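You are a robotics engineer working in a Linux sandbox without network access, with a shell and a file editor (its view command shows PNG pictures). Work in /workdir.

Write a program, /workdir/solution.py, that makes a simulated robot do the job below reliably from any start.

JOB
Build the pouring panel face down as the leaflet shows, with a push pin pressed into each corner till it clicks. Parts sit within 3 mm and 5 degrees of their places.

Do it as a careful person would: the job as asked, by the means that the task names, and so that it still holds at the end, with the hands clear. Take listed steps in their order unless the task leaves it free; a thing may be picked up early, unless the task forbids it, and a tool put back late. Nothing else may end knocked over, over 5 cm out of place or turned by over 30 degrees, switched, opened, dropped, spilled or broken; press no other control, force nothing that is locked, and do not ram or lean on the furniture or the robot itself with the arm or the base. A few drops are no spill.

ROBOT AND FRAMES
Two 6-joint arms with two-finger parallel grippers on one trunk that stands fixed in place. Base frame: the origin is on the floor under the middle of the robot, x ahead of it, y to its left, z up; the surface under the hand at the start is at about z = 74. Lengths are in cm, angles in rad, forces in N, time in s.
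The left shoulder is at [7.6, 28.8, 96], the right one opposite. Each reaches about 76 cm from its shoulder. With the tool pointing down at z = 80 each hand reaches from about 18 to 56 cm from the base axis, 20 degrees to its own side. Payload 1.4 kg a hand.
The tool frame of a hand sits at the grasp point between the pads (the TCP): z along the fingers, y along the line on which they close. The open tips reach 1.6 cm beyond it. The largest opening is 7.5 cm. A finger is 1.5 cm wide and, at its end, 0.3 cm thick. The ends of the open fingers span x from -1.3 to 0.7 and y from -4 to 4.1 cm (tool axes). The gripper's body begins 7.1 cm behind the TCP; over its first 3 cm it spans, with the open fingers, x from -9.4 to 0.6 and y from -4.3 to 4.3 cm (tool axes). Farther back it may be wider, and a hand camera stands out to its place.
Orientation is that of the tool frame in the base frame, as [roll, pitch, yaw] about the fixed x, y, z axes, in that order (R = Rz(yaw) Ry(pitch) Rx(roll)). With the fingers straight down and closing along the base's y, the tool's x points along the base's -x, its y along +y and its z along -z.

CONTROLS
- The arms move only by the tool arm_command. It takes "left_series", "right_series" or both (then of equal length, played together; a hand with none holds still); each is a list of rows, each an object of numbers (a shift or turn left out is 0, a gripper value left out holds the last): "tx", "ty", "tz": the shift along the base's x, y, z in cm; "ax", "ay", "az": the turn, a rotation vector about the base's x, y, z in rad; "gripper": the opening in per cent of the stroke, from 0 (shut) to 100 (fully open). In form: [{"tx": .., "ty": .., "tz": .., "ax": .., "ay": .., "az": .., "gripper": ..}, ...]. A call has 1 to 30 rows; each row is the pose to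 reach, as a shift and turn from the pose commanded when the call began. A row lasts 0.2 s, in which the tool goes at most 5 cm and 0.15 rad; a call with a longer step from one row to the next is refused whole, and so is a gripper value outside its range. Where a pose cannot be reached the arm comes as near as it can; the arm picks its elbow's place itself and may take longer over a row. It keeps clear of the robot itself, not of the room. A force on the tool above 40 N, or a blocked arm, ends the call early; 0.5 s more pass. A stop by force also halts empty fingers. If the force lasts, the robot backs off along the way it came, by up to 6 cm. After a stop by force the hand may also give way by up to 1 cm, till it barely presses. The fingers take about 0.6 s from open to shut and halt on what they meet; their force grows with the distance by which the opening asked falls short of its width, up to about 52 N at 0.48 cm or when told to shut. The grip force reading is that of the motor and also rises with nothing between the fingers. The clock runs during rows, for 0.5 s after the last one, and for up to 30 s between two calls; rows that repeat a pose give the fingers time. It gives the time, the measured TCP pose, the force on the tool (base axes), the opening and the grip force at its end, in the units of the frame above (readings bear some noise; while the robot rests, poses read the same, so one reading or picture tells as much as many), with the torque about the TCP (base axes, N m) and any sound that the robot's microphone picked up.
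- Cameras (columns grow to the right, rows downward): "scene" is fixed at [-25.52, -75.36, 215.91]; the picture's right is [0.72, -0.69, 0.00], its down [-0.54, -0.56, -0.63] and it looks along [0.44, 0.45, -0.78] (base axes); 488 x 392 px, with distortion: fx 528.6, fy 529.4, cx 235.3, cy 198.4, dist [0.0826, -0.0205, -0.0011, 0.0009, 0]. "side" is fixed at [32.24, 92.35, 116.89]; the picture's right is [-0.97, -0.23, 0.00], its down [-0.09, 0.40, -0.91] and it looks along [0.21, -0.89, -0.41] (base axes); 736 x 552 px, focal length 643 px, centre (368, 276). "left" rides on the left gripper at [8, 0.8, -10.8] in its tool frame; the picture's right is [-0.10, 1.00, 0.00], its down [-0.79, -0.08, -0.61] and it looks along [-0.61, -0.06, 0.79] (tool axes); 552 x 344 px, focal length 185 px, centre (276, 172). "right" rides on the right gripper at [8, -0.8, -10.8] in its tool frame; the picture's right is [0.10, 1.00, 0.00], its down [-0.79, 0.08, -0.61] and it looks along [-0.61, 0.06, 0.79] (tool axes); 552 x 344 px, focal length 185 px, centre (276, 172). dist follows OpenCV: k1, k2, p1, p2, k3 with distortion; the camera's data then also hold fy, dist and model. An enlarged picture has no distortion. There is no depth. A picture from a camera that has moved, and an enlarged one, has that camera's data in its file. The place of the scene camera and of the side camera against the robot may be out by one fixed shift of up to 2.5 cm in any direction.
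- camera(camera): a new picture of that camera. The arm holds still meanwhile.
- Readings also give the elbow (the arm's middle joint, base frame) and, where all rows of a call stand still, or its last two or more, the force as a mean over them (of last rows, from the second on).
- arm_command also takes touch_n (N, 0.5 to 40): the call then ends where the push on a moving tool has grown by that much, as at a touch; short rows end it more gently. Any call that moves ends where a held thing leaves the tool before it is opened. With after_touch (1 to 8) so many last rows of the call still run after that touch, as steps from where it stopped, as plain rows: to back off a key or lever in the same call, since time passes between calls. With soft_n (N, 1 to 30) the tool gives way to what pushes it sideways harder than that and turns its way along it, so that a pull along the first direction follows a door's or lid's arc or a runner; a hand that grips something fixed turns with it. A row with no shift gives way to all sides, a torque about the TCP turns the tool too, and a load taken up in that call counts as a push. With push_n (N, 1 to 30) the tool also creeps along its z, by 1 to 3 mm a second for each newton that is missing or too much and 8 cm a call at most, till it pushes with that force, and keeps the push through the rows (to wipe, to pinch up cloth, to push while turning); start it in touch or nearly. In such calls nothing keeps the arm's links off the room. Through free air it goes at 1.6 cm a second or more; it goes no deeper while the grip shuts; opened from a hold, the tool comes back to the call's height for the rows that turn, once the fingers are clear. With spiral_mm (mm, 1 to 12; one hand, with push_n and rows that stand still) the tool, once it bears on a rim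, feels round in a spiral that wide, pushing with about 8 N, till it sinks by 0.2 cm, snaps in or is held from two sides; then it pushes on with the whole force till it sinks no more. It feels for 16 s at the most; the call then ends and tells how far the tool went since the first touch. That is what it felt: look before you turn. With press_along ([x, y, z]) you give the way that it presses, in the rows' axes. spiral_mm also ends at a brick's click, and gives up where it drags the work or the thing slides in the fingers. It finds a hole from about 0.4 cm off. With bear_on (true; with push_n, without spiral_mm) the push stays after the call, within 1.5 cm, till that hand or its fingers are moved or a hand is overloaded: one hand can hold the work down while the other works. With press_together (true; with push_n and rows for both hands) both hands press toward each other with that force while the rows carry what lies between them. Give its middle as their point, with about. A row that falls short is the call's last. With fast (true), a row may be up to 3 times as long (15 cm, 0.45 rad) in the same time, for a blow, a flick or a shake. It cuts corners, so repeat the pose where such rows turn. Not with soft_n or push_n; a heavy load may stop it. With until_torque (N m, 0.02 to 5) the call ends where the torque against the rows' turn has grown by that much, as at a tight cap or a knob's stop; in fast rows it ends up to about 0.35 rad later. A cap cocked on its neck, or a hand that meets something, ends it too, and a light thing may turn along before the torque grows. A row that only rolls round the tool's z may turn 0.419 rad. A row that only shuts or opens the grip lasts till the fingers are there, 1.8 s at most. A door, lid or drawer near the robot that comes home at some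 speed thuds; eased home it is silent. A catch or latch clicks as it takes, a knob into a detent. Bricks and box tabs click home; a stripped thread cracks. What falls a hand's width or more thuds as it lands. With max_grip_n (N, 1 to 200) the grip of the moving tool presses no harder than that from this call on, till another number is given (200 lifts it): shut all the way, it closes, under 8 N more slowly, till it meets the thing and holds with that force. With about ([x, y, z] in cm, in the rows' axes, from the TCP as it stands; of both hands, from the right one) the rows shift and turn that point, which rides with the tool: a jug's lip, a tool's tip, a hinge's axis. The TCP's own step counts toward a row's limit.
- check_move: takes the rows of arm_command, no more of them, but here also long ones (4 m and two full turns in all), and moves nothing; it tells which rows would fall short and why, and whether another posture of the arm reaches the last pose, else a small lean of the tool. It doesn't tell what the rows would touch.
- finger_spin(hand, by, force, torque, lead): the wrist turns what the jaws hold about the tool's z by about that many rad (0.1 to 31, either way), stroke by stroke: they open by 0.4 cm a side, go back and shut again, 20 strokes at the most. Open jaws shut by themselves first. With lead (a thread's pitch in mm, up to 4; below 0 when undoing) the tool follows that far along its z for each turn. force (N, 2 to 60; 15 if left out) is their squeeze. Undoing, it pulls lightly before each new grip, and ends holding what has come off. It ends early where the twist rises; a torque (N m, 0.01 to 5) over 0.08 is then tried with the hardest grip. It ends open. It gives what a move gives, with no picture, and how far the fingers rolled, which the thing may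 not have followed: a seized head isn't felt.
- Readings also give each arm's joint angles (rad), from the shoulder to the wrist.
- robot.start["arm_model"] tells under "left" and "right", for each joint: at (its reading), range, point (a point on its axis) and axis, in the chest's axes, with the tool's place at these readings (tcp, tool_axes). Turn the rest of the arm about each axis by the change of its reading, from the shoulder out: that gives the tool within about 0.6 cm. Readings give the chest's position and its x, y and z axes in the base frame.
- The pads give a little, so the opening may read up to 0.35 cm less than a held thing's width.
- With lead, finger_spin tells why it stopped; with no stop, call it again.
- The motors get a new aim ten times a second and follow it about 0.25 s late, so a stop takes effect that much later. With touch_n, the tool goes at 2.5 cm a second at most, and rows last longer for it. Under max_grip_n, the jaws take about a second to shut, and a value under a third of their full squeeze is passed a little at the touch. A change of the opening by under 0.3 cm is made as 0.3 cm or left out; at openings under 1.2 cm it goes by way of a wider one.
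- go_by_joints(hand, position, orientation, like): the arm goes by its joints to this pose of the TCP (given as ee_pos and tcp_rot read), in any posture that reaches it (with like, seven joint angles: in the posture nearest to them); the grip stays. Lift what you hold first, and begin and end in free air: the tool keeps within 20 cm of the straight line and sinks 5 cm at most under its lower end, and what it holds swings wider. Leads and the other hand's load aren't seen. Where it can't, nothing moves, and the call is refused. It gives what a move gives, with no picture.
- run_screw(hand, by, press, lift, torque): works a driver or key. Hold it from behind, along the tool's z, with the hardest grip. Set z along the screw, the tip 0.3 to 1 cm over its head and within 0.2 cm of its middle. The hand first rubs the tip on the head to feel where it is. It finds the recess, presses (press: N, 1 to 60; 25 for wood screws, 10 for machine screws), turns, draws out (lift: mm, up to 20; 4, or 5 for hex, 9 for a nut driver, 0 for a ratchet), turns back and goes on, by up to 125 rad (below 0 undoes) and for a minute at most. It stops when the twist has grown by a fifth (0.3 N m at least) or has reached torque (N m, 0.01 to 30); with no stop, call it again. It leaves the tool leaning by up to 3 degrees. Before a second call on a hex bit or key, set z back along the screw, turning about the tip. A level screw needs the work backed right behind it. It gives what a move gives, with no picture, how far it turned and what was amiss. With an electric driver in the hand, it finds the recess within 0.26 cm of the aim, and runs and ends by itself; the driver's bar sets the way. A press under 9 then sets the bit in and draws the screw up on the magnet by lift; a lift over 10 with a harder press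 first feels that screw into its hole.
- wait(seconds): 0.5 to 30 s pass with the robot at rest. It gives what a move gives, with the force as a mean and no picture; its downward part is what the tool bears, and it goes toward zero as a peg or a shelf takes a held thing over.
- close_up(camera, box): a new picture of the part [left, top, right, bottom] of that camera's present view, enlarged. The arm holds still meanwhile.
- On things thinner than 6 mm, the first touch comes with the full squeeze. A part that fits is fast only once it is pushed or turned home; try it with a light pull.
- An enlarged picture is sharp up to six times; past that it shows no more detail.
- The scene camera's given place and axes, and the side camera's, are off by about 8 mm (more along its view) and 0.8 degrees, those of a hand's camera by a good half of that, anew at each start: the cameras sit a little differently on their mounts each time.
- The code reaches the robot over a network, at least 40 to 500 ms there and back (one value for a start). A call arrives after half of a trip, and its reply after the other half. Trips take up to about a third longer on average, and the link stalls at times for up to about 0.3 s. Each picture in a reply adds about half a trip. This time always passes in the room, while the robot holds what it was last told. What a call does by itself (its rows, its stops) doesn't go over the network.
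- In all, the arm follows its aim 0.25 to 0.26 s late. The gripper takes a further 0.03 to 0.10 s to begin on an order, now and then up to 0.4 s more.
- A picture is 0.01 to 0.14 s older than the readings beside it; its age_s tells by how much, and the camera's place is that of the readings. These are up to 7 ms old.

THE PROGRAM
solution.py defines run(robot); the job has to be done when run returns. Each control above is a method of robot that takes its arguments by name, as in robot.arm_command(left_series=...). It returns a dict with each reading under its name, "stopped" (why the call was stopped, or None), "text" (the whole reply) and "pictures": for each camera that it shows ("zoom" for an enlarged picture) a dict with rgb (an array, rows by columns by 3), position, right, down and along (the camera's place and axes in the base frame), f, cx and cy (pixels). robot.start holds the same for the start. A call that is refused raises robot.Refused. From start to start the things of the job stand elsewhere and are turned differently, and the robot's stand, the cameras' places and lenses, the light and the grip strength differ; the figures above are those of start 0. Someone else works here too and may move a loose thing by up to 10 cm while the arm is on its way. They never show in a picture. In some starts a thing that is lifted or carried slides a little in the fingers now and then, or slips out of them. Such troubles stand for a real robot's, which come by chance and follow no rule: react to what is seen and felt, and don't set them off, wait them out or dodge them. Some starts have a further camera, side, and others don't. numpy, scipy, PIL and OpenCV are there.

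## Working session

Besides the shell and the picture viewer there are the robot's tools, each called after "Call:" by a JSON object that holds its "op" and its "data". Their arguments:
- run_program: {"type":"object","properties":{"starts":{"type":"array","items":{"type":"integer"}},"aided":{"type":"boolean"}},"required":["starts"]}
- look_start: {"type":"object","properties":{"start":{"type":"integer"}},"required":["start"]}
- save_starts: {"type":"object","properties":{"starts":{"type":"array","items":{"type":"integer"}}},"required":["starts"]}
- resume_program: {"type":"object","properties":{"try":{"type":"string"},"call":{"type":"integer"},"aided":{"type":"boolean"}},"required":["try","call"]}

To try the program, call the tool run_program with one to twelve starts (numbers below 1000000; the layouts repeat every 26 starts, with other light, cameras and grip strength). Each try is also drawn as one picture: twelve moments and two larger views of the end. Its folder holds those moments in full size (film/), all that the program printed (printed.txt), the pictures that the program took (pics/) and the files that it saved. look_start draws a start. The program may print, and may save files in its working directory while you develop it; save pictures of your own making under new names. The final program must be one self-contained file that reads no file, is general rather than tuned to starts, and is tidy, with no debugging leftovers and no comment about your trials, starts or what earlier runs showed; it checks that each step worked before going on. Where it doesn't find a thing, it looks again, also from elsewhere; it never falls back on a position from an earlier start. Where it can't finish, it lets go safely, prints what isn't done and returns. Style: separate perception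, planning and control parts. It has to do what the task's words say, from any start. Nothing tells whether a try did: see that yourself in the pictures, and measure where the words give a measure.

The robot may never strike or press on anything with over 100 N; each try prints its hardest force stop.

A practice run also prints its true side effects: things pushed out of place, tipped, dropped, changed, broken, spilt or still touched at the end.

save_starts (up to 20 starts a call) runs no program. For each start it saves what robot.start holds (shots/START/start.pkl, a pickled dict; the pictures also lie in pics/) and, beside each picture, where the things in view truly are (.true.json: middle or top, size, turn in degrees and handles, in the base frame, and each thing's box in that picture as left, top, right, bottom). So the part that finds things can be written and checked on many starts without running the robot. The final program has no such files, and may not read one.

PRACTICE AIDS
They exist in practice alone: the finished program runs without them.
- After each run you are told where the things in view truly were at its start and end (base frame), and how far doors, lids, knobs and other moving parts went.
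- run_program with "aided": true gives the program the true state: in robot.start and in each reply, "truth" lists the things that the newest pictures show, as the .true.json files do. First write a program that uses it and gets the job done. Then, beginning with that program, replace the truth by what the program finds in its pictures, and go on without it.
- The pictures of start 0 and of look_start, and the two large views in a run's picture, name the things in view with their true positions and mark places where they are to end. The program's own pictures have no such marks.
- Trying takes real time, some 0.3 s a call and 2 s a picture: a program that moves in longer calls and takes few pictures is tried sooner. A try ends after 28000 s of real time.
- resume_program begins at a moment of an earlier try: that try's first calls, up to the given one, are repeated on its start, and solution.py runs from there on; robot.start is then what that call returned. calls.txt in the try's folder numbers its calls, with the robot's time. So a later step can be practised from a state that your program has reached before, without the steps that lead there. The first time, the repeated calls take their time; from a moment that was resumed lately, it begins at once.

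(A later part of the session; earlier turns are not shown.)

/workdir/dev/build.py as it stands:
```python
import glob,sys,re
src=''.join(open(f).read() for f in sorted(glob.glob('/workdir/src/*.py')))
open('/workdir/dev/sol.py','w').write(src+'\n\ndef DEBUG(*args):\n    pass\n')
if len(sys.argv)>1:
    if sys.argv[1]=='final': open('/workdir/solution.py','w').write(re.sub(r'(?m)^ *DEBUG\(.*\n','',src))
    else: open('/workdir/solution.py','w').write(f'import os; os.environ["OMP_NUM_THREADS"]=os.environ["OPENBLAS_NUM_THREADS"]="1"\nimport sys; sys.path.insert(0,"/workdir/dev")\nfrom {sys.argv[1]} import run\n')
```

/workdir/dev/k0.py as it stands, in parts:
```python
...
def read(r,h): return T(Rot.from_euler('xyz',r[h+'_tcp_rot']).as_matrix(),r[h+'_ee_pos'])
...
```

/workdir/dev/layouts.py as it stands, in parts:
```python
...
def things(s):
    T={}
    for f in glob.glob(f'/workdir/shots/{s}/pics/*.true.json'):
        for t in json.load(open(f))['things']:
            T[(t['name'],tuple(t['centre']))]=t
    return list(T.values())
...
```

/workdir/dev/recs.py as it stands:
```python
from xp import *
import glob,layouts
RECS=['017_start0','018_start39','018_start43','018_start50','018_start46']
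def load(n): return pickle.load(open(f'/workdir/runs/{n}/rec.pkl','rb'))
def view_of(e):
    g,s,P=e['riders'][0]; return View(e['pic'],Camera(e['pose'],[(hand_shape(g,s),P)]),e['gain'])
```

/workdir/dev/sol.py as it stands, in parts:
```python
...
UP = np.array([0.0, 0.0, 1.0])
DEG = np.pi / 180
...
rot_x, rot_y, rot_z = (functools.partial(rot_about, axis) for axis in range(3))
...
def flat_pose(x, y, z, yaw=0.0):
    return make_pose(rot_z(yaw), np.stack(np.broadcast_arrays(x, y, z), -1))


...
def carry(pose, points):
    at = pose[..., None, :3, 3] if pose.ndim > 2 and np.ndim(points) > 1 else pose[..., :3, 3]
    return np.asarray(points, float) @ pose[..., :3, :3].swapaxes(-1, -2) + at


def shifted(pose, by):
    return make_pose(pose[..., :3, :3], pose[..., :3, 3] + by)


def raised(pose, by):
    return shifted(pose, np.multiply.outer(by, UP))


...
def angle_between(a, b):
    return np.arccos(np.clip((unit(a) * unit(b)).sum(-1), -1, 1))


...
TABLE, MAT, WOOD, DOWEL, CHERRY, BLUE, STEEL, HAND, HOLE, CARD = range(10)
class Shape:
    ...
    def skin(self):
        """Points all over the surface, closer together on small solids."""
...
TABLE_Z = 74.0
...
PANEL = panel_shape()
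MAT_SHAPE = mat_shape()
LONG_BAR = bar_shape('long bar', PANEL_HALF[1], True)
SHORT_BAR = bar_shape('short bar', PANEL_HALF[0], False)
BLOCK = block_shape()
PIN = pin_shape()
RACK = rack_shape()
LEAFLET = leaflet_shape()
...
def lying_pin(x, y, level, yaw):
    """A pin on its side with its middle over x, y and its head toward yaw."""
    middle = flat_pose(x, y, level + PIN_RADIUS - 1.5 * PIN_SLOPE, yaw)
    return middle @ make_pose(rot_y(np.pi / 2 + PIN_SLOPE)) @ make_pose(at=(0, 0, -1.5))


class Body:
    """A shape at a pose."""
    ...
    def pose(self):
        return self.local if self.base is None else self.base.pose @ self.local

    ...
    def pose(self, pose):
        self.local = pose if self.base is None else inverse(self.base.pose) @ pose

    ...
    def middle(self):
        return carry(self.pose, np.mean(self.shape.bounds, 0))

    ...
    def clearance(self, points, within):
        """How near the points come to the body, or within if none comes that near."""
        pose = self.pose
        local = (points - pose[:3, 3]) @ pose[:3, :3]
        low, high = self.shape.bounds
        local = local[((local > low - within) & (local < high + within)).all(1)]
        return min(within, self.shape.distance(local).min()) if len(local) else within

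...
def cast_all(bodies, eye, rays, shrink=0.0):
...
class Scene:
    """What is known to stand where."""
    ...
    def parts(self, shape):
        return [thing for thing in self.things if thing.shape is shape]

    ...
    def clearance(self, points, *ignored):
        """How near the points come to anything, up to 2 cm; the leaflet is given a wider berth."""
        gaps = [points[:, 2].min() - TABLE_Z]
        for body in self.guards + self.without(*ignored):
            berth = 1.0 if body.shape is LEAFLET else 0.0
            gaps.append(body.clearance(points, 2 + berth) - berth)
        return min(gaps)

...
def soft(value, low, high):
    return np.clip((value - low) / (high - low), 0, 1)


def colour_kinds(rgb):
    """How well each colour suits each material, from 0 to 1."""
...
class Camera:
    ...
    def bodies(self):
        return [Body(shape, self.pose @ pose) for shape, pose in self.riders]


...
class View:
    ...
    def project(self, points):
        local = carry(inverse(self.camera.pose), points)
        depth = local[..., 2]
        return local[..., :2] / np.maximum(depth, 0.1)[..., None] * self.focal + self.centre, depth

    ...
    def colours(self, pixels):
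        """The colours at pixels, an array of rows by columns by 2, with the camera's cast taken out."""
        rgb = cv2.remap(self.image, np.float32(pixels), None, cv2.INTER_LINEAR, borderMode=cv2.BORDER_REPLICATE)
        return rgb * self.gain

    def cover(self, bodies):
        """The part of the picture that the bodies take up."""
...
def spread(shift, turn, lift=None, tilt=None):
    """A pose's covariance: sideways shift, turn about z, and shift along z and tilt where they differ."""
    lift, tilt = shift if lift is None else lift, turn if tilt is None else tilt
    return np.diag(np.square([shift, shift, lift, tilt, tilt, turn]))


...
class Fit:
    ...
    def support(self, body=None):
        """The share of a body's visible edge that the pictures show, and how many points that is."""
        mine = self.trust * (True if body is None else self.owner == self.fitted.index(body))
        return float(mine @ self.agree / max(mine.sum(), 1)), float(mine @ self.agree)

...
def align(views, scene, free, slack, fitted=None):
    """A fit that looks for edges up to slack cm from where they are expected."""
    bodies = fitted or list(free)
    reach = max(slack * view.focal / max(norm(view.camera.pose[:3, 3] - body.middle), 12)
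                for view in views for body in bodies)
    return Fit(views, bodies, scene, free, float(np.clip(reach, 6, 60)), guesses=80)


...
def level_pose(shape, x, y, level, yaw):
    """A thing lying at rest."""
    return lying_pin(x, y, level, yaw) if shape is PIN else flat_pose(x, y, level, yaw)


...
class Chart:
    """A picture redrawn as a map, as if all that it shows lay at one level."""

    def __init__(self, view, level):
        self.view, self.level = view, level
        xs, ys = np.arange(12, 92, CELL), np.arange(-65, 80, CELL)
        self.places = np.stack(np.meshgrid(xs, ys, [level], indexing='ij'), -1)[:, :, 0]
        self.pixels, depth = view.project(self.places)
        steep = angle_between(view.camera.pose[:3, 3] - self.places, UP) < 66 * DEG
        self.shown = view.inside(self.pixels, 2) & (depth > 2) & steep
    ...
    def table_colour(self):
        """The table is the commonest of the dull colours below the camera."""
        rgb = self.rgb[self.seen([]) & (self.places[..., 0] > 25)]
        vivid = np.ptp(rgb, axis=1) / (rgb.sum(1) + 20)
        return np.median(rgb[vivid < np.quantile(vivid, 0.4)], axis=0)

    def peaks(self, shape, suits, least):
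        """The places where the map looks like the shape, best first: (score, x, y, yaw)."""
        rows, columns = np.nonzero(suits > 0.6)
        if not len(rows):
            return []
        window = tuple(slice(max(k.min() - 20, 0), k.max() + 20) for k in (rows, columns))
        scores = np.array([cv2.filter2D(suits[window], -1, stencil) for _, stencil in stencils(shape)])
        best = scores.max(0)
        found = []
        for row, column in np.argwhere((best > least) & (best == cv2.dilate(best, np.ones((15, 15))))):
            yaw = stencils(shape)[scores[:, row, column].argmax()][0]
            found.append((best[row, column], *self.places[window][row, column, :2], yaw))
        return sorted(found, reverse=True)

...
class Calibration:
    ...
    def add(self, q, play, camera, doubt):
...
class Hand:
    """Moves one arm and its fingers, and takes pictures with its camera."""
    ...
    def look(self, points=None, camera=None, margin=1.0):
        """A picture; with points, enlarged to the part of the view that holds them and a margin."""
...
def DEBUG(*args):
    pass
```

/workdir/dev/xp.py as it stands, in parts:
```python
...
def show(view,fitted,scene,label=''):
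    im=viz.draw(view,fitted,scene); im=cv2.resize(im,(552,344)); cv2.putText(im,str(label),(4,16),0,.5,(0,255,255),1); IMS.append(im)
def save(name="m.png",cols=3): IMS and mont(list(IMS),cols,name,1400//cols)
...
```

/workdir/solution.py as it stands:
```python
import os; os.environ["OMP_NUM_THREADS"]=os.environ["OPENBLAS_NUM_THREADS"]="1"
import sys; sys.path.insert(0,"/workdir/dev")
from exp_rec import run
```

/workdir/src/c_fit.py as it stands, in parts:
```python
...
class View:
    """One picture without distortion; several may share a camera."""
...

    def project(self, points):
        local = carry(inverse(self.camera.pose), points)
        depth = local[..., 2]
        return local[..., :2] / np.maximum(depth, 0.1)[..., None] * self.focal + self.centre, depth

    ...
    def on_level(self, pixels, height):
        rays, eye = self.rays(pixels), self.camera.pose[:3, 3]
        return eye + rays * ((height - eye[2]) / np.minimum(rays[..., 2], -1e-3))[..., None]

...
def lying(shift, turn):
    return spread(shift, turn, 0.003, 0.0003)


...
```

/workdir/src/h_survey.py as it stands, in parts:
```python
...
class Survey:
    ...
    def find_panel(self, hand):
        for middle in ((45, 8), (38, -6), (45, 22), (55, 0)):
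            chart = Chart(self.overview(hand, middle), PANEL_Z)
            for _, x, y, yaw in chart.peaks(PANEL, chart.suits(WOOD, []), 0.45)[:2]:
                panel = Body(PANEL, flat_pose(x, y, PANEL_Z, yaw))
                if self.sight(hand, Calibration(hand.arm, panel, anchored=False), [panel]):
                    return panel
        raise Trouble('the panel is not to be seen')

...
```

View /workdir/tmp/a.png

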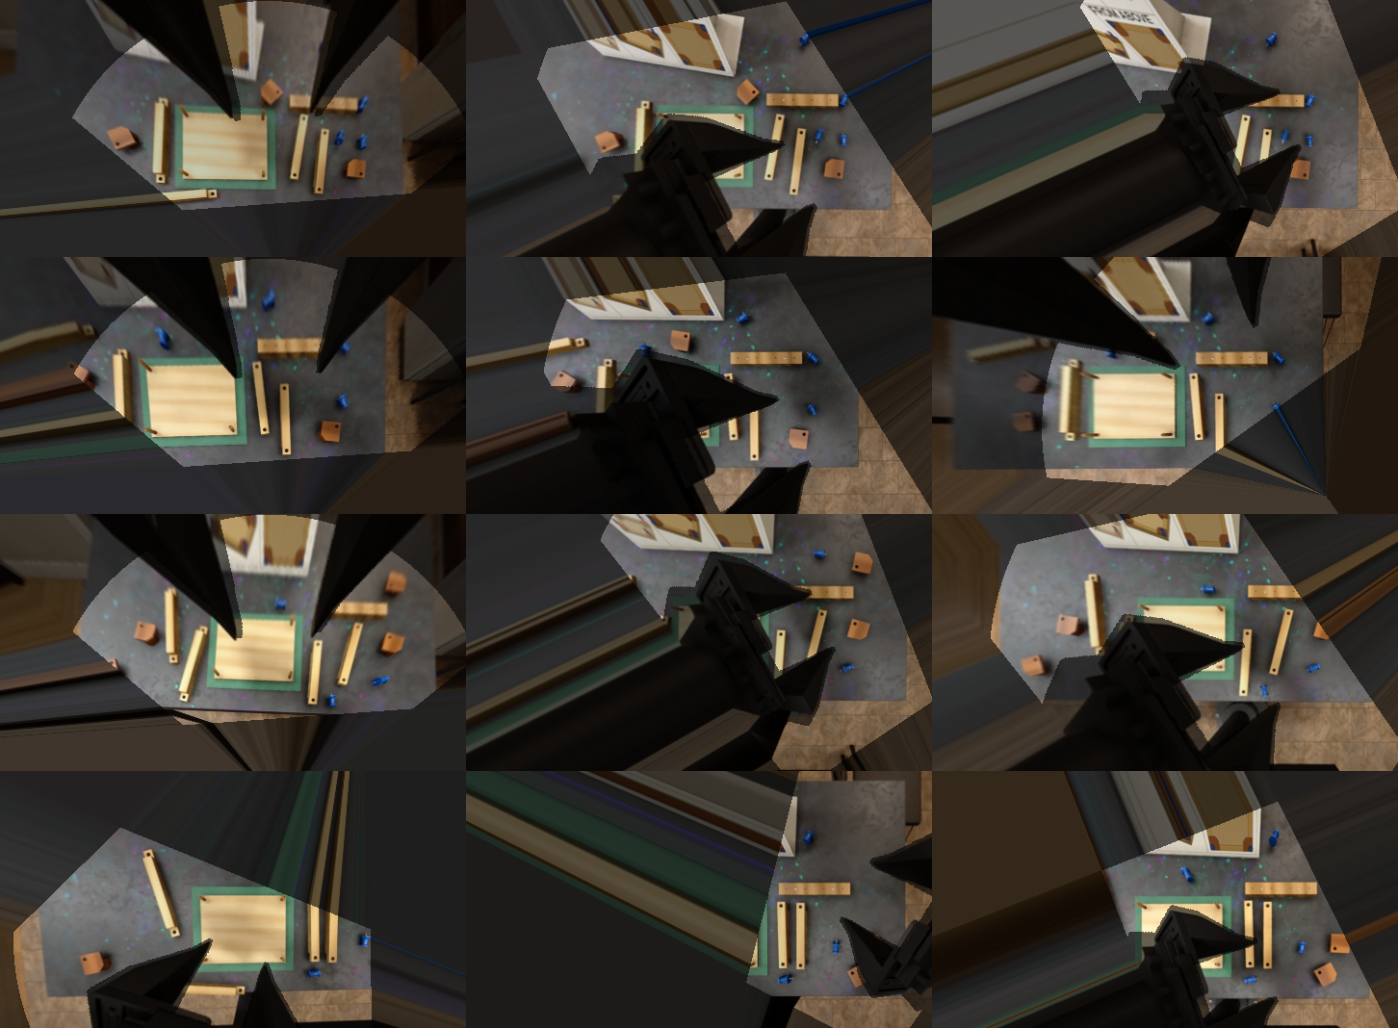

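```bash
cd /workdir; cat > src/d_find.py <<'EOF'


CELL = 0.3


def level_pose(shape, x, y, level, yaw):
    """A thing lying at rest."""
    return lying_pin(x, y, level, yaw) if shape is PIN else flat_pose(x, y, level, yaw)


@functools.lru_cache(maxsize=None)
def stencils(shape):
    """For a range of turns: the shape's footprint less a band around it; of the leaflet, only the front foot."""
    turns = {PIN: range(0, 180, 45), BLOCK: range(0, 90, 10), LEAFLET: range(-36, 37, 3)}.get(shape, range(-90, 90, 4))
    corners = carry(level_pose(shape, 0, 0, 0, 0), np.vstack([c for c in shape.corners if np.ptp(c[:, 0]) > 0.3]))
    back = 2.4 if shape is LEAFLET else np.inf
    corners[:, 0] = np.minimum(corners[:, 0], back)
    found = []
    for yaw in np.array(turns) * DEG:
        outline = (corners @ rot_z(yaw).T)[:, 1::-1] / CELL
        half = np.ceil(np.abs(outline).max(0) + 2.2 / CELL).astype(int)
        inside = np.zeros(2 * half[::-1] + 1, np.uint8)
        cv2.fillConvexPoly(inside, cv2.convexHull(np.int32((outline + half) * 8)), 1, shift=3)
        away = cv2.distanceTransform(1 - inside, cv2.DIST_L2, 3) * CELL
        x, y = (np.indices(inside.shape) - half[::-1, None, None]) * CELL
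        core = cv2.erode(inside, np.ones((3, 3)))
        band = (away > 0.6) & (away < 1.9) & (x * np.cos(yaw) + y * np.sin(yaw) < back)
        found.append((yaw, np.float32(core / core.sum() - band / band.sum())))
    return found


class Chart:
    """A picture redrawn as a map, as if all that it shows lay at one level."""

    def __init__(self, view, level):
        self.view = view
        xs, ys = np.arange(12, 92, CELL), np.arange(-65, 80, CELL)
        self.places = np.stack(np.meshgrid(xs, ys, [level], indexing='ij'), -1)[:, :, 0]
        self.pixels, depth = view.project(self.places)
        steep = angle_between(view.camera.pose[:3, 3] - self.places, UP) < 66 * DEG
        self.shown = view.inside(self.pixels, 2) & (depth > 2) & steep
        self.rgb = view.colours(self.pixels)

    def seen(self, hiding):
        mask = cv2.dilate(self.view.cover(self.view.camera.bodies() + hiding), np.ones((3, 3)))
        return self.shown & (cv2.remap(mask, np.float32(self.pixels), None, cv2.INTER_NEAREST) == 0)

    def table_colour(self):
        """The table is the commonest of the dull colours below the camera."""
        rgb = self.rgb[self.seen([]) & (self.places[..., 0] > 25)]
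        vivid = np.ptp(rgb, axis=1) / (rgb.sum(1) + 20)
        return np.median(rgb[vivid < np.quantile(vivid, 0.4)], axis=0)

    def peaks(self, shape, hiding, least=0.42):
        """The places where the map looks like the shape, best first: (score, x, y, yaw)."""
        suits = colour_kinds(self.rgb)[..., BLUE if shape is PIN else WOOD]
        if shape is LEAFLET:
            suits = np.maximum(suits, soft(self.rgb.min(-1) / self.table_colour().min(), 1.35, 1.7))
        suits = np.float32(np.where(self.seen(hiding), suits, 0.35))
        rows, columns = np.nonzero(suits > 0.6)
        if not len(rows):
            return []
        window = tuple(slice(max(k.min() - 20, 0), k.max() + 20) for k in (rows, columns))
        scores = np.array([cv2.filter2D(suits[window], -1, stencil) for _, stencil in stencils(shape)])
        best = scores.max(0)
        found = []
        for row, column in np.argwhere((best > least) & (best == cv2.dilate(best, np.ones((15, 15))))):
            yaw = stencils(shape)[scores[:, row, column].argmax()][0]
            found.append((best[row, column], *self.places[window][row, column, :2], yaw))
        return sorted(found, reverse=True)


def likeness(fit, body):
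    """How well a fitted body explains the pictures, from 0 to 1; its holes count for a third."""
    share, count = fit.support(body)
    holes = fit.holes & (fit.owner == fit.fitted.index(body))
    return (share if holes.sum() < 6 else (2 * share + fit.agree[holes].mean()) / 3) * soft(count, 10, 30)


def best_match(view, things, guesses, slack=1.0):
    """Fits each of some bodies on its own; gives the likest one and its likeness."""
    scores = []
    for body in guesses:
        doubt = spread(0.6 * slack, 0.3, 0.12, 0.12) if body.shape is PIN else spread(slack, 0.08 * slack, 0.12, 0.006)
        scores.append(likeness(align([view], things + [body], {body: doubt}, slack), body))
    DEBUG('match', view, [guesses[np.argmax(scores)]], things, [(b.shape.name, s) for b, s in zip(guesses, scores)])
    return guesses[np.argmax(scores)], max(scores)


def scan(hand, scene, shapes):
    """Looks for things of these shapes from where the hand is, and adds those it finds to the scene."""
    level = TABLE_Z + 1.2
    chart = Chart(hand.look(), level)
    eye = chart.view.camera.pose[:3, 3]
    leads = []
    for shape in shapes:
        hiding = [thing for thing in scene.things if shape is not PIN or thing.shape in (PIN, LEAFLET)]
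        for score, x, y, yaw in chart.peaks(shape, [thing for thing in hiding if thing.shape is not MAT_SHAPE]):
            leads.append((score, Body(shape, level_pose(shape, x, y, TABLE_Z, yaw)), yaw))
    leads.sort(key=lambda lead: -lead[0])
    found = []
    while leads:
        first = leads[0][1]
        rivals = [lead for lead in leads if (lead[1].shape is PIN) == (first.shape is PIN)
                  and first.clearance(lead[1].middle[None], 1.0) < 1.0]
        leads = [lead for lead in leads if lead not in rivals]
        if unhidden(chart.view, first, scene.things) < 0.8:
            continue
        guesses = []
        for shape in {body.shape for _, body, _ in rivals}:
            body, yaw = next(lead[1:] for lead in rivals if lead[1].shape is shape)
            ray = np.r_[body.middle[:2], level] - eye
            spots = eye + np.outer(np.linspace(0.85, 1.0, 30), ray)
            floor = scene.level(spots, hand.load)
            k = np.argmax(spots[:, 2] < floor + 1.25)
            turns = {PIN: 8, BLOCK: 4}.get(shape, 1)
            guesses += [Body(shape, level_pose(shape, *spots[k, :2], floor[k], yaw + turn * 2 * np.pi / turns))
                        for turn in range(turns)]
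        view = hand.look(np.vstack([guess.corners() for guess in guesses]), margin=1.5)
        body, score = best_match(view, scene.things, guesses)
        if score > LIKELY[body.shape] and scene.clearance(body.middle[None]) > 0.3:
            scene.things.append(body)
            found.append(body)
    return found


def unhidden(view, body, things):
    """The share of a body that is in the picture with nothing before it."""
    points, eye = carry(body.pose, body.shape.skin[::4]), view.camera.pose[:3, 3]
    pixels, depth = view.project(points)
    others = view.camera.bodies() + [thing for thing in things if thing is not body]
    return np.mean(view.inside(pixels) & (depth > 2) & (cast_all(others, eye, points - eye)[0] > 0.93))


LIKELY = {LONG_BAR: 0.5, SHORT_BAR: 0.5, BLOCK: 0.5, PIN: 0.35, RACK: 0.5}
EOF
sed -i 's/chart.peaks(PANEL, chart.suits(WOOD, \[\]), 0.45)/chart.peaks(PANEL, [])/' src/h_survey.py
python3 dev/build.py exp_rec
cat >> dev/recs.py <<'EOF'
class FakeHand:
    load=None; look=Hand.look; listen=lambda s,r:r; name='h'
    def __init__(s,e):
        s.e=e; s.robot=s; s.gain=e['gain']; s.lens=e['pic']; p=e['pic']
        big=cv2.resize(p['rgb'],None,fx=3,fy=3,interpolation=cv2.INTER_CUBIC)
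        for t in e['tiles']:
            k=3*p['f']/t['f']; M=np.array([[k,0,3*p['cx']-k*t['cx']+(k-1)/2],[0,k,3*p['cy']-k*t['cy']+(k-1)/2]])
            w=cv2.warpAffine(t['rgb'],M,big.shape[1::-1],borderMode=cv2.BORDER_REPLICATE); m=cv2.warpAffine(np.ones(t['rgb'].shape[:2],np.uint8),M,big.shape[1::-1],flags=cv2.INTER_NEAREST)>0; big[m]=w[m]
        s.big=big
    def camera(s,camera=None): return dict(pictures=dict(h=s.e['pic'])) if camera else view_of(s.e).camera
    def close_up(s,camera,box):
        l,t,r,b=box; p=s.e['pic']; k=552/(r-l)/3; M=np.array([[k,0,-3*l*k+(k-1)/2],[0,k,-3*t*k+(k-1)/2]])
        return dict(pictures=dict(zoom=dict(rgb=cv2.warpAffine(s.big,M,(552,344)),f=p['f']*3*k,cx=(p['cx']-l)*3*k,cy=(p['cy']-t)*3*k)))
EOF
cat > tmp/t.py <<'EOF'
import sys; sys.path.insert(0,'dev')
from recs import *
def dbg(tag,view,fitted,things,sc):
    sc=sorted(sc,key=lambda s:-s[1])[:3]; lab=' '.join(f'{n.split()[0][:2]}{s:.2f}' for n,s in sc); show(view,fitted,things+fitted,lab); print('  ',fitted[0].middle,lab)
sol.DEBUG=dbg
for n in RECS[int(sys.argv[1]):int(sys.argv[2])]:
    r=load(n); sc=Scene(); sc.panel=Body(PANEL,r['panel']); sc.things+=[sc.panel,Body(MAT_SHAPE,raised(r['panel'],-.9))]
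    L=[]
    for e in r['views'][2:]:
        L+=Chart(view_of(e),74).peaks(LEAFLET,[sc.panel])[:1]
    print(n,np.array(L)); _,x,y,a=max(L); sc.things.append(Body(LEAFLET,flat_pose(x,y,74,a)))
    for e in r['views'][2:]:
        t=time.time(); f=scan(FakeHand(e),sc,[LONG_BAR,SHORT_BAR,RACK,BLOCK,PIN]); print(len(e['tiles']),[b.shape.name for b in f],round(time.time()-t,1))
save('tmp/a.png',6)
EOF
export OMP_NUM_THREADS=1 OPENBLAS_NUM_THREADS=1; python3 tmp/t.py 0 2
```

```text
017_start0 [[ 0.6  15.9   2.5   0.1 ]
 [ 0.83 73.8  22.6  -0.16]
 [ 0.45 70.8   6.4  -0.16]
 [ 0.84 73.8  22.3  -0.16]]
   [47.93 35.24 75.1 ] co0.66 co0.32 co0.32
   [40.19 48.42 75.11] co0.74 co0.39 co0.35
   [49.62 24.93 74.91] lo0.52 sh0.45 ra0.33
   [30.53 31.12 74.94] co0.00 co0.00 co0.00
   [25.33 46.78 74.89] ra0.34 sh0.26 lo0.21
9 ['corner block', 'corner block', 'long bar'] 1.9
   [30.88 21.95 74.93] lo0.93 sh0.52 ra0.51
   [ 39.12 -13.53  74.95] co0.45 co0.16 co0.13
   [ 24.04 -15.29  74.9 ] co0.06 co0.05 co0.05
   [24.69 -6.08 74.81] ra0.32 sh0.29 lo0.24
   [24.9  11.79 74.81] ra0.29 lo0.20 sh0.20
9 ['long bar'] 1.3
   [64.53 66.3  75.31] pu0.13 pu0.09 pu0.08
   [55.4  66.86 75.15] pu0.28 pu0.19 pu0.10
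   [41.65 68.07 74.81] ra0.38 lo0.27 sh0.23
   [24.97 14.46 74.87] co0.07 co0.05 co0.03
   [60.18 67.65 75.1 ] pu0.04 pu0.01 pu0.00
   [26.81 66.86 74.94] lo0.11 sh0.05 ra0.02
   [77.9  67.72 74.79] ra0.23 lo0.13 sh0.12
   [65.41 71.71 74.97] sh0.09 lo0.02
   [25.31 44.77 74.62] ra0.36 lo0.29 sh0.20
   [25.6  55.76 75.  ] ra0.41 lo0.29 sh0.24
   [91.46 66.83 74.95] sh0.07 lo0.05 ra0.04
0 [] 2.0
   [62.81 -7.8  75.19] co0.74 co0.42 co0.32
   [ 39.51 -34.56  75.14] co0.80 co0.36 co0.35
   [ 60.63 -24.8   74.88] ra0.96 lo0.26 sh0.24
   [ 41.6  -23.35  75.01] sh0.76 ra0.40 lo0.36
   [ 49.24 -29.75  75.2 ] pu0.59 pu0.58 pu0.27
   [ 48.72 -37.55  75.29] pu0.49 pu0.25 pu0.12
   [ 79.56 -25.43  75.15] pu0.59 pu0.18 pu0.03
   [ 60.97 -37.19  75.24] pu0.11 pu0.03 pu0.01
   [ 49.28 -16.87  75.02] lo0.42 ra0.38 sh0.32
   [ 46.03 -16.25  74.98] sh0.88 ra0.44 lo0.40
   [ 24.12 -15.96  74.88] co0.20 co0.15 co0.08
   [25.52 -2.2  74.78] ra0.19 sh0.13 lo0.11
   [ 32.17 -54.97  74.95] co0.00 co0.00 co0.00
   [ 24.29 -39.16  74.79] ra0.34 lo0.31 sh0.19
   [24.27 -5.2  74.95] co0.20 co0.14 co0.14
9 ['corner block', 'corner block', 'rack', 'short bar', 'push pin', 'push pin', 'push pin', 'short bar'] 3.6
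   [ 61.   -37.88  75.16] pu0.56 pu0.28 pu0.22
   [ 52.78 -55.32  74.85] ra0.53 lo0.21 sh0.21
   [ 25.01 -38.14  74.78] ra0.30 sh0.28 lo0.25
   [ 52.63 -56.31  76.68] lo0.06
9 ['push pin', 'rack'] 1.3
   [24.02  1.07 74.98] co0.18 co0.12 co0.09
   [ 24.5  -28.22  74.76] ra0.49 lo0.33 sh0.32
0 [] 1.2
018_start39 [[ 0.59 60.9  63.7   0.21]
 [ 0.62 60.6  63.4   0.21]
 [ 0.57 74.4  15.4   0.  ]
 [ 0.92 73.2  22.9   0.  ]
 [ 0.6  59.1  -4.1  -0.05]
 [ 0.86 73.5  22.6   0.  ]]
   [40.75 50.02 75.01] co0.67 co0.32 co0.31
   [52.73 48.69 74.98] co0.87 co0.38 co0.35
   [63.28 56.48 74.96] lo0.94 sh0.49 ra0.40
   [47.66 37.   74.99] lo0.85 sh0.56 ra0.55
   [22.61 12.64 74.91] co0.00 co0.00 co0.00
   [23.98 44.91 74.81] ra0.31 sh0.30 lo0.30
   [24.54 57.54 75.06] lo0.35 sh0.34 ra0.30
9 ['corner block', 'corner block', 'long bar', 'long bar'] 1.6
   [35.74 78.52 74.95] lo0.26 sh0.05
   [24.38 69.28 75.01] sh0.19
9 [] 0.8
   [63.33 24.35 75.11] pu0.36 pu0.06 pu0.04
   [39.34 78.61 74.78] ra0.19 sh0.13 lo0.13
   [23.92 30.49 74.61] ra0.45 lo0.26 sh0.25
0 ['push pin'] 0.9
   [ 35.4  -23.59  75.11] co0.80 co0.43 co0.40
   [ 60.76 -27.85  75.22] pu0.53 pu0.29 pu0.03
   [ 60.29 -13.66  74.83] ra0.95 co0.38 co0.25
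   [65.4  12.61 75.01] co0.81 co0.46 co0.37
   [72.94 -6.69 75.34] pu0.57 pu0.55 pu0.09
   [ 44.81 -27.61  75.35] pu0.60 pu0.25 pu0.10
   [39.07 -1.94 74.97] co0.18 co0.11 co0.07
   [23.72 -7.1  74.87] co0.22 co0.17 co0.03
   [ 39.41 -44.45  74.78] ra0.31 lo0.25 sh0.21
   [ 39.83 -46.95  75.02] sh0.00 ra0.00
9 ['corner block', 'push pin', 'rack', 'corner block', 'push pin', 'push pin'] 2.7
   [45.15 -2.87 74.95] sh0.96 lo0.48 ra0.32
   [36.75 -9.94 74.92] lo0.56 sh0.49 ra0.36
   [23.81 14.06 74.79] ra0.30 lo0.28 sh0.25
   [23.68 32.16 74.78] ra0.41 sh0.24 lo0.24
   [ 61.5  -44.05  74.78] ra0.42 sh0.30 co0.00
   [ 67.51 -44.07  74.82] ra0.26 lo0.22 sh0.19
   [ 86.93 -43.87  74.82] ra0.27 sh0.26 lo0.15
9 ['short bar', 'long bar'] 1.9
   [23.93 12.78 74.79] ra0.28 sh0.22 co0.08
   [ 24.16 -28.31  74.79] ra0.33 lo0.24 sh0.21
0 [] 0.7
```

View /workdir/tmp/a.png

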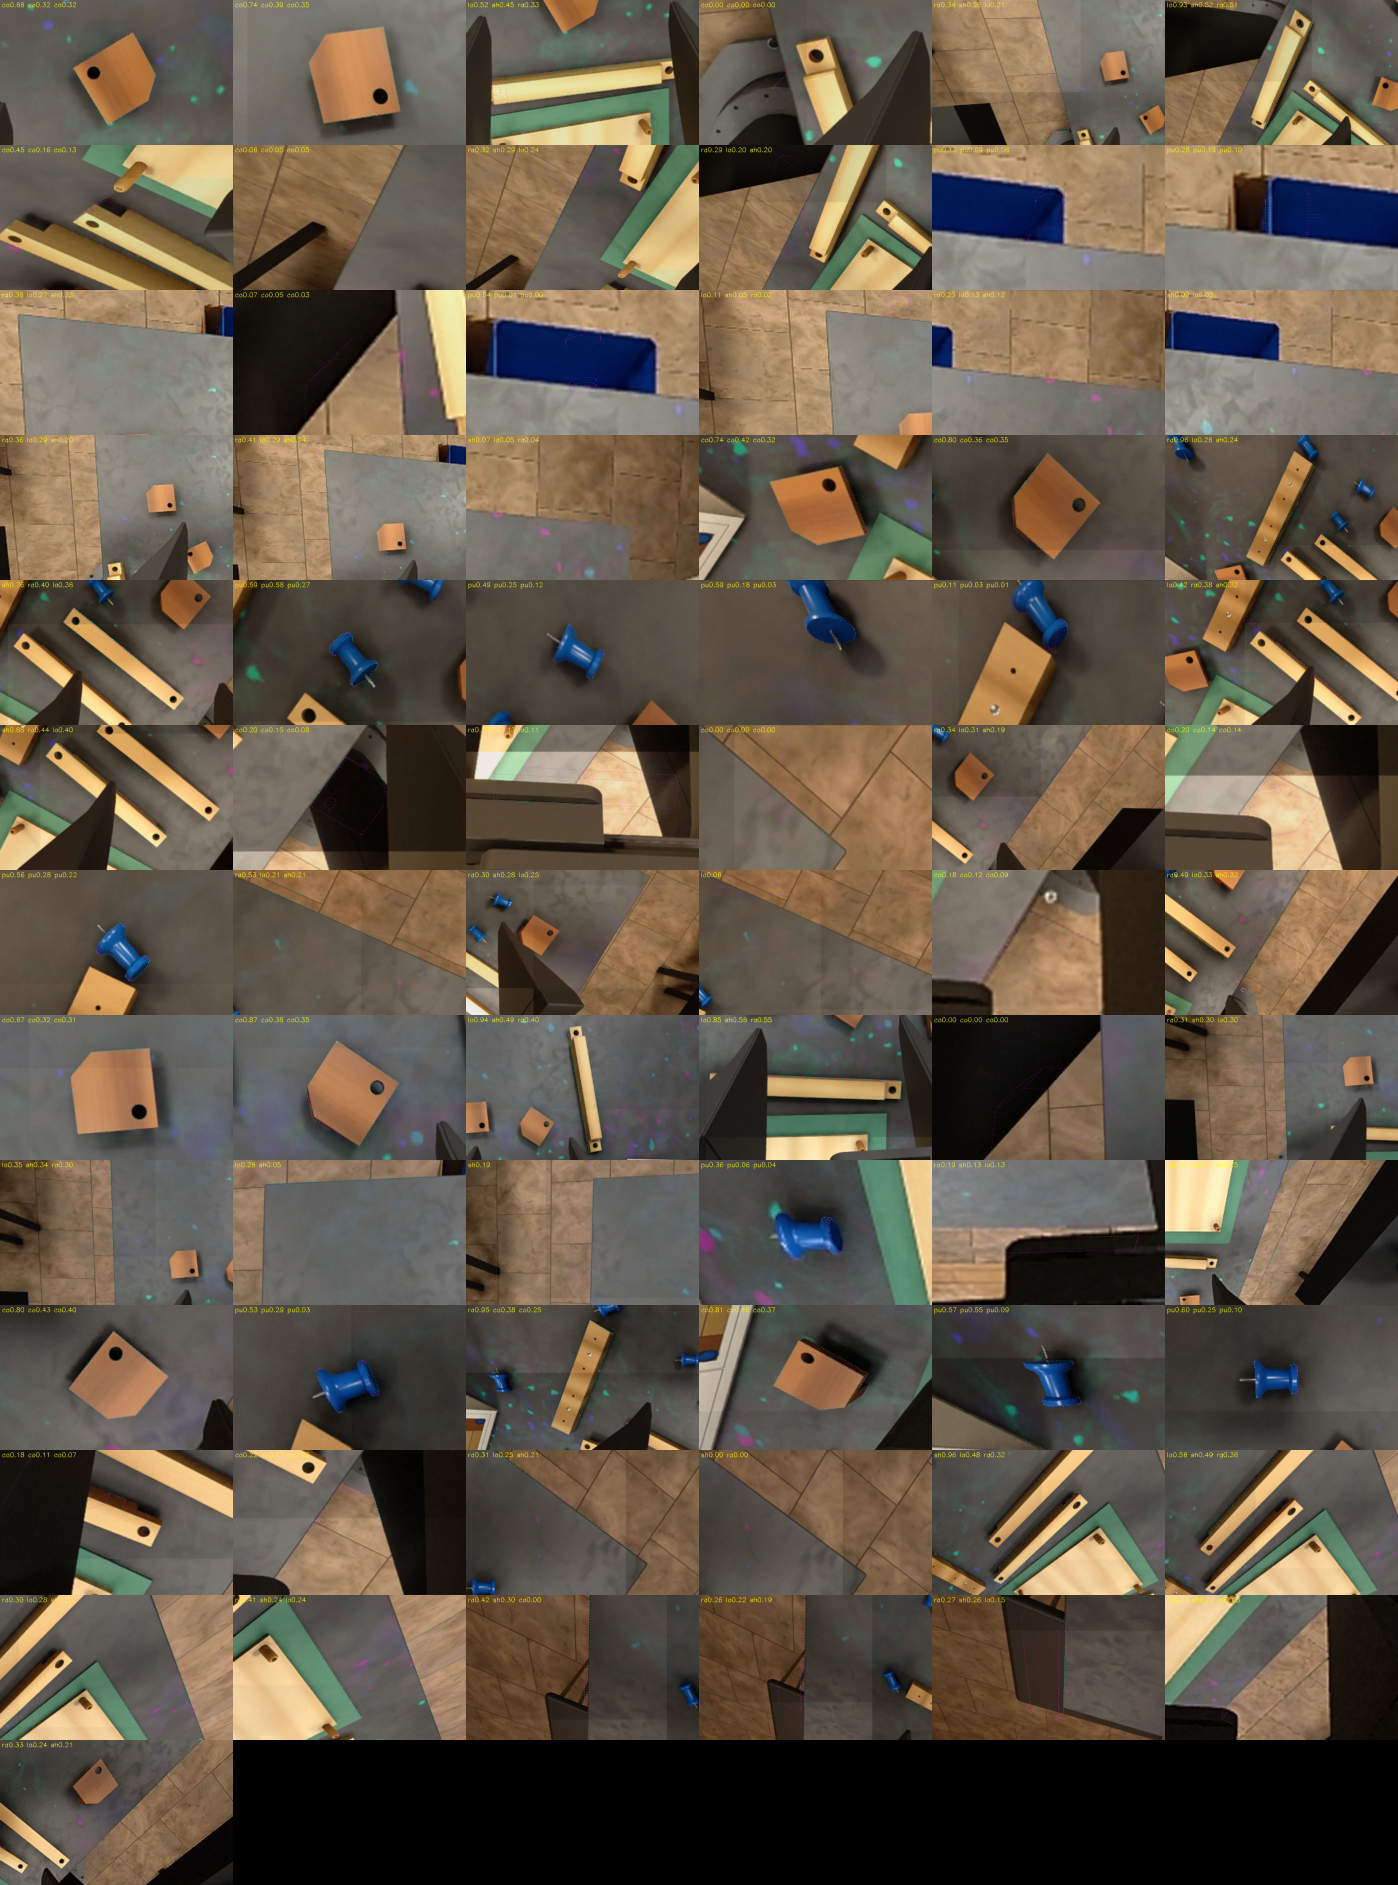

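```bash
cd /workdir; python3 - <<'EOF'
p='/workdir/src/d_find.py'; s=open(p).read()
s=s[:s.index('def likeness')]
s=s.replace('''        suits = colour_kinds(self.rgb)[..., BLUE if shape is PIN else WOOD]
        if shape is LEAFLET:
            suits = np.maximum(suits, soft(self.rgb.min(-1) / self.table_colour().min(), 1.35, 1.7))
        suits = np.float32(np.where(self.seen(hiding), suits, 0.35))
''','''        suits = np.float32(np.where(self.seen(hiding), colour_of(shape, self.rgb), 0.35))
''').replace('least=0.42','least=0.52')
s=s.replace('''@functools.lru_cache(maxsize=None)
def stencils''','''def colour_of(shape, rgb):
    """How well each colour suits a shape."""
    suits = colour_kinds(rgb)[..., BLUE if shape is PIN else WOOD]
    return np.maximum(suits, soft(rgb.min(-1), 1.35 * TABLE_GREY, 1.7 * TABLE_GREY)) if shape is LEAFLET else suits


def look_alikes(shape, things):
    """The things against which a shape does not stand out."""
    return [thing for thing in things if thing.shape is LEAFLET
            or (thing.shape is not MAT_SHAPE and (thing.shape is PIN) == (shape is PIN))]


@functools.lru_cache(maxsize=None)
def stencils''')
s=s.replace('CELL = 0.3\n','CELL = 0.3\nTABLE_GREY = 90\n')
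s+='''def overlay(view, bodies, things, slack):
    """Shifts each body on its level to where its outline best covers its colour; tells how well each does."""
    small = view.shrunk(3)
    hidden = small.cover(view.camera.bodies() + look_alikes(bodies[0].shape, things))
    suits = np.where(hidden, np.float32(0.5), colour_of(bodies[0].shape, small.image * small.gain))
    scores = []
    for body in bodies:
        pixel, depth = small.project(body.middle)
        scale = small.focal / max(depth, 8)
        inside = small.cover([body])
        band = cv2.dilate(inside, np.ones((2 * int(0.3 * scale) + 3,) * 2)) - inside
        pad = int(slack * scale) + 1
        stencil = np.float32(inside / max(inside.sum(), 1) - band / max(band.sum(), 1))
        score = cv2.matchTemplate(np.pad(suits, pad, constant_values=0.5), stencil, cv2.TM_CCORR)
        _, best, _, shift = cv2.minMaxLoc(score)
        body.pose = shifted(body.pose, small.on_level(pixel + shift - pad, body.middle[2]) - body.middle)
        scores.append(best)
    return np.array(scores)


def likeness(fit, body):
    """How well a fitted body explains the pictures, from 0 to 1; its holes count for a third."""
    share, count = fit.support(body)
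    holes = fit.holes & (fit.owner == fit.fitted.index(body))
    share = share if holes.sum() < 6 else (2 * share + fit.agree[holes].mean()) / 3
    return share * soft(count, 10, 30) * (1.4 if body.shape is PIN else 1)


LIKELY = 0.58


def best_match(view, things, guesses, slack):
    """Of some guesses at a thing that lies at rest, the likest one, fitted, and its likeness."""
    overlay(view, guesses, things, slack)
    covers = overlay(view, guesses, things, 0.6)
    best = [guesses[k] for k in np.argsort(-covers)[:8 if guesses[0].shape is BLOCK else 4]]
    scores = []
    for body in best:
        doubt = spread(0.25, 0.15, 0.12, 0.1) if body.shape is PIN else spread(0.4, 0.05, 0.12, 0.006)
        scores.append(likeness(align([view], things + [body], {body: doubt}, 0.5), body))
    DEBUG('match', view, [best[np.argmax(scores)]], things, [(b.shape.name, s) for b, s in zip(best, scores)], covers.max())
    return best[np.argmax(scores)], max(scores)


def unhidden(view, body, things):
    """The share of a body that is in the picture with nothing before it."""
    points, eye = carry(body.pose, body.shape.skin[::4]), view.camera.pose[:3, 3]
    pixels, depth = view.project(points)
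    others = view.camera.bodies() + [thing for thing in things if thing is not body]
    return np.mean(view.inside(pixels) & (depth > 2) & (cast_all(others, eye, points - eye)[0] > 0.93))


def scan(hand, scene, shapes):
    """Looks for things of these shapes from where the hand is, and adds those that it finds to the scene."""
    level = TABLE_Z + 1.2
    chart = Chart(hand.look(), level)
    eye = chart.view.camera.pose[:3, 3]
    leads = sorted(((*peak, shape) for shape in shapes for peak in chart.peaks(shape, look_alikes(shape, scene.things))),
                   key=lambda lead: -lead[0])
    found = []
    while leads:
        _, x, y, yaw, shape = leads[0]
        first = Body(shape, level_pose(shape, x, y, TABLE_Z, yaw))
        rivals = [lead for lead in leads if (lead[4] is PIN) == (shape is PIN)
                  and first.clearance(np.array([[*lead[1:3], level]]), 1.0) < 1.0]
        leads = [lead for lead in leads if lead not in rivals]
        DEBUG('lead', rivals[0][0])
        if unhidden(chart.view, first, scene.things) < 0.8:
            continue
        guesses = []
        for _, x, y, yaw, shape in {lead[4]: lead for lead in reversed(rivals)}.values():
            spots = eye + np.outer(np.linspace(0.8, 1.01, 40), [x, y, level] - eye)
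            floor = scene.level(spots, hand.load)
            k = np.argmax(spots[:, 2] < floor + 1.25)
            turns = {PIN: np.arange(0, 360, 15), BLOCK: np.add.outer((0, 90, 180, 270), (-6, 0, 6))}.get(shape, (-2, 0, 2))
            guesses += [Body(shape, level_pose(shape, *spots[k, :2], floor[k], yaw + turn * DEG)) for turn in np.ravel(turns)]
        view = hand.look(np.vstack([guess.corners() for guess in guesses]), margin=1.5)
        body, score = best_match(view, scene.things, guesses, 4.0 if len(guesses) < 12 else 1.5)
        if score > LIKELY and scene.clearance(body.middle[None]) > 0.3:
            scene.things.append(body)
            found.append(body)
    return found


def find_leaflet(hand, scene):
    """Finds the leaflet's front foot, then slides the leaflet along it till its sides fit."""
    chart = Chart(hand.look(), TABLE_Z)
    for _, x, y, yaw in chart.peaks(LEAFLET, [scene.panel], 0.62)[:2]:
        foot = flat_pose(x, y, TABLE_Z, yaw)
        guesses = [Body(LEAFLET, foot @ flat_pose(0, along, 0)) for along in np.arange(-12, 13, 2.0)]
        scores = [align([chart.view], scene.things + [body], {body: lying(1.0, 0.03)}, 1.5).support()[0]
                  for body in guesses]
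        DEBUG('match', chart.view, [guesses[np.argmax(scores)]], scene.things, [('le', s) for s in scores], 0)
        if max(scores) > 0.5:
            return guesses[np.argmax(scores)]
    return None
'''
open(p,'w').write(s)
p='/workdir/src/c_fit.py'; s=open(p).read()
s=s.replace('''    def project(self, points):''','''    def shrunk(self, times):
        rgb = cv2.resize(self.image, None, fx=1 / times, fy=1 / times, interpolation=cv2.INTER_AREA)
        cx, cy = (self.centre + 0.5) / times
        return View(dict(rgb=rgb, f=self.focal / times, cx=cx, cy=cy), self.camera, self.gain)

    def project(self, points):''')
open(p,'w').write(s)
EOF
python3 dev/build.py exp_rec
cat > tmp/t.py <<'EOF'
import sys; sys.path.insert(0,'dev')
from recs import *
LEAD=[0]
def dbg(tag,view,fitted=0,things=0,sc=0,cov=0):
    if tag=='lead': LEAD[0]=view; return
    sc=sorted(sc,key=lambda s:-s[1])[:3]; lab=f'{LEAD[0]:.2f} {cov:.2f} '+' '.join(f'{n.split()[0][:2]}{s:.2f}' for n,s in sc)
    if sc[0][0]=='le': show(view,fitted,things+fitted,lab); print('  leaflet',fitted[0].pose[:2,3],lab)
    else: OUT.append(f'{sc[0][0][:2]}({fitted[0].middle[0]:.0f},{fitted[0].middle[1]:.0f}) {LEAD[0]:.2f}/{cov:.2f}/{sc[0][1]:.2f}')
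sol.DEBUG=dbg
for n in RECS[int(sys.argv[1]):int(sys.argv[2])]:
    r=load(n); sc=Scene(); sc.panel=Body(PANEL,r['panel']); sc.things+=[sc.panel,Body(MAT_SHAPE,raised(r['panel'],-.9))]
    print(n); L=[]
    for e in r['views'][2:]: e['gain']=e['gain']*90/Chart(view_of(e),74).table_colour().mean()
    for e in r['views'][2:]: L+=[find_leaflet(FakeHand(e),sc)]
    L=[l for l in L if l]; sc.things.append(L[-1]); OUT=[]; t=time.time()
    for e in r['views'][2:]:
        if e['tiles']: f=scan(FakeHand(e),sc,[LONG_BAR,SHORT_BAR,RACK,BLOCK,PIN])
    print('; '.join(OUT)); print([len(sc.parts(s)) for s in (LONG_BAR,SHORT_BAR,BLOCK,PIN,RACK)],round(time.time()-t,1))
save('tmp/a.png',5)
EOF
export OMP_NUM_THREADS=1 OPENBLAS_NUM_THREADS=1; python3 tmp/t.py 0 5
```

```text
017_start0
  leaflet [72.3  18.64] 0.00 0.00 le1.00 le0.84 le0.76
  leaflet [72.27 18.44] 0.00 0.00 le1.00 le0.92 le0.83
co(48,35) 0.96/0.81/0.68; co(40,48) 0.96/0.69/0.76; lo(48,25) 0.69/0.75/0.93; lo(31,22) 0.63/0.66/0.93; co(63,-8) 0.96/0.72/0.75; co(40,-35) 0.95/0.66/0.81; ra(61,-25) 0.93/0.72/0.96; sh(42,-23) 0.92/0.63/0.80; pu(49,-30) 0.90/0.83/0.83; pu(49,-38) 0.90/0.82/0.72; pu(80,-25) 0.85/0.81/0.81; pu(61,-38) 0.79/0.79/0.97; co(53,-19) 0.69/0.50/0.17; sh(46,-16) 0.69/0.60/0.86; co(24,-16) 0.59/0.44/0.23; ra(28,1) 0.54/0.25/0.22; ra(48,-55) 0.54/0.47/0.53
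[2, 2, 4, 4, 1] 7.1
018_start39
  leaflet [73.27 21.69] 0.54 0.00 le0.93 le0.91 le0.87
  leaflet [73.27 22.24] 0.54 0.00 le0.97 le0.84 le0.83
co(41,50) 0.96/0.90/0.68; co(53,49) 0.96/0.88/0.88; lo(63,56) 0.94/0.85/0.94; lo(48,37) 0.80/0.60/0.85; co(24,12) 0.57/0.46/0.31; sh(36,78) 0.53/0.61/0.35; co(35,-24) 0.97/0.82/0.77; pu(61,-28) 0.97/0.80/0.73; ra(60,-14) 0.97/0.84/0.94; co(65,13) 0.97/0.84/0.81; pu(73,-7) 0.96/0.85/0.80; pu(45,-28) 0.95/0.81/0.83; pu(63,24) 0.74/0.50/0.44; co(38,-3) 0.65/0.44/0.12; co(24,-7) 0.57/0.48/0.19; sh(39,-44) 0.52/0.40/0.20; sh(45,-3) 0.91/0.87/0.95; lo(38,-10) 0.78/0.86/0.54; pu(63,24) 0.76/0.46/0.39; ra(24,23) 0.64/0.37/0.35; lo(24,23) 0.58/0.39/0.33
[2, 1, 4, 3, 1] 7.3
018_start43
  leaflet [81.04 -5.02] 0.58 0.00 le0.97 le0.96 le0.91
  leaflet [81.34  6.83] 0.58 0.00 le0.99 le0.82 le0.69
  leaflet [81.69  6.75] 0.58 0.00 le0.99 le0.87 le0.81
co(57,37) 0.96/0.91/0.73; lo(60,29) 0.80/0.86/0.82; co(31,32) 0.58/0.40/0.08; co(16,22) 0.57/0.34/0.14; ra(32,38) 0.53/0.42/0.32; co(44,47) 0.96/0.85/0.79; pu(80,-31) 0.97/0.83/0.69; co(56,-42) 0.95/0.75/0.60; co(76,-43) 0.90/0.65/0.63; pu(44,-38) 0.90/0.83/0.66; co(68,-38) 0.76/0.55/0.16; sh(52,-29) 0.71/0.50/0.94; co(52,-19) 0.52/0.42/0.19; pu(69,-6) 0.97/0.85/0.60; sh(46,-18) 0.88/0.68/0.82; pu(37,-23) 0.82/0.82/0.80; co(68,-21) 0.77/0.55/0.16; co(31,-6) 0.61/0.51/0.17; co(29,-6) 0.54/0.30/0.23; sh(64,63) 0.54/0.36/0.29
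[1, 2, 4, 4, 0] 7.5
018_start50
  leaflet [90.34 29.83] 0.54 0.00 le0.85 le0.82 le0.78
  leaflet [90.36 32.91] 0.54 0.00 le0.61 le0.61 le0.51
  leaflet [90.42 39.98] 0.54 0.00 le0.72 le0.71 le0.65
  leaflet [ 90.33 -37.85] 0.54 0.00 le0.67 le0.64 le0.63
  leaflet [66.87 -0.96] 0.54 0.00 le0.96 le0.93 le0.86
co(31,46) 0.96/0.79/0.72; co(26,34) 0.91/0.82/0.71; lo(51,26) 0.80/0.73/0.90; co(91,47) 0.63/0.35/0.19; co(91,20) 0.62/0.26/0.21; co(91,39) 0.55/0.25/0.13; co(91,28) 0.55/0.25/0.06; co(91,33) 0.55/0.28/0.12; pu(60,1) 0.95/0.75/0.67; co(91,59) 0.74/0.44/0.30; lo(23,15) 0.68/0.62/0.83; co(91,45) 0.67/0.38/0.17; co(91,20) 0.60/0.33/0.09; co(19,36) 0.56/0.40/0.00; co(11,24) 0.55/0.35/0.12; co(55,-18) 0.55/0.53/0.22; co(55,-26) 0.55/0.44/0.18; co(91,39) 0.53/0.32/0.11; ra(55,-29) 0.97/0.79/0.84; pu(27,-20) 0.95/0.84/0.81; pu(71,-26) 0.94/0.83/0.87; sh(41,-24) 0.93/0.72/0.97; sh(41,-19) 0.93/0.77/0.98; pu(37,-35) 0.84/0.82/0.79; co(29,-42) 0.61/0.49/0.05; co(91,-26) 0.60/0.32/0.17; co(19,-25) 0.57/0.40/0.13; co(47,-59) 0.53/0.39/0.22; co(29,-42) 0.95/0.76/0.63; co(38,-47) 0.85/0.70/0.62
[2, 2, 4, 4, 1] 8.8
018_start46
  leaflet [73.15  5.01] 0.85 0.00 le0.78 le0.78 le0.76
pu(68,13) 0.97/0.81/0.60; lo(60,36) 0.96/0.81/0.76; co(46,47) 0.95/0.84/0.61; co(56,51) 0.94/0.85/0.63; co(16,20) 0.61/0.33/0.01; lo(49,28) 0.90/0.75/0.90; ra(32,18) 0.53/0.46/0.43; pu(43,-38) 0.96/0.82/0.80; pu(57,-28) 0.93/0.89/0.88; ra(68,-24) 0.92/0.61/0.97; pu(60,-42) 0.91/0.80/0.81; co(40,-26) 0.88/0.59/0.77; co(78,-25) 0.71/0.58/0.71; sh(52,-19) 0.71/0.50/0.83; sh(52,-14) 0.54/0.38/0.50; lo(32,-36) 0.53/0.42/0.24; sh(49,-14) 0.85/0.82/0.91; ra(32,-10) 0.78/0.73/0.76; lo(32,16) 0.65/0.38/0.38
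[2, 2, 4, 4, 2] 6.6
```

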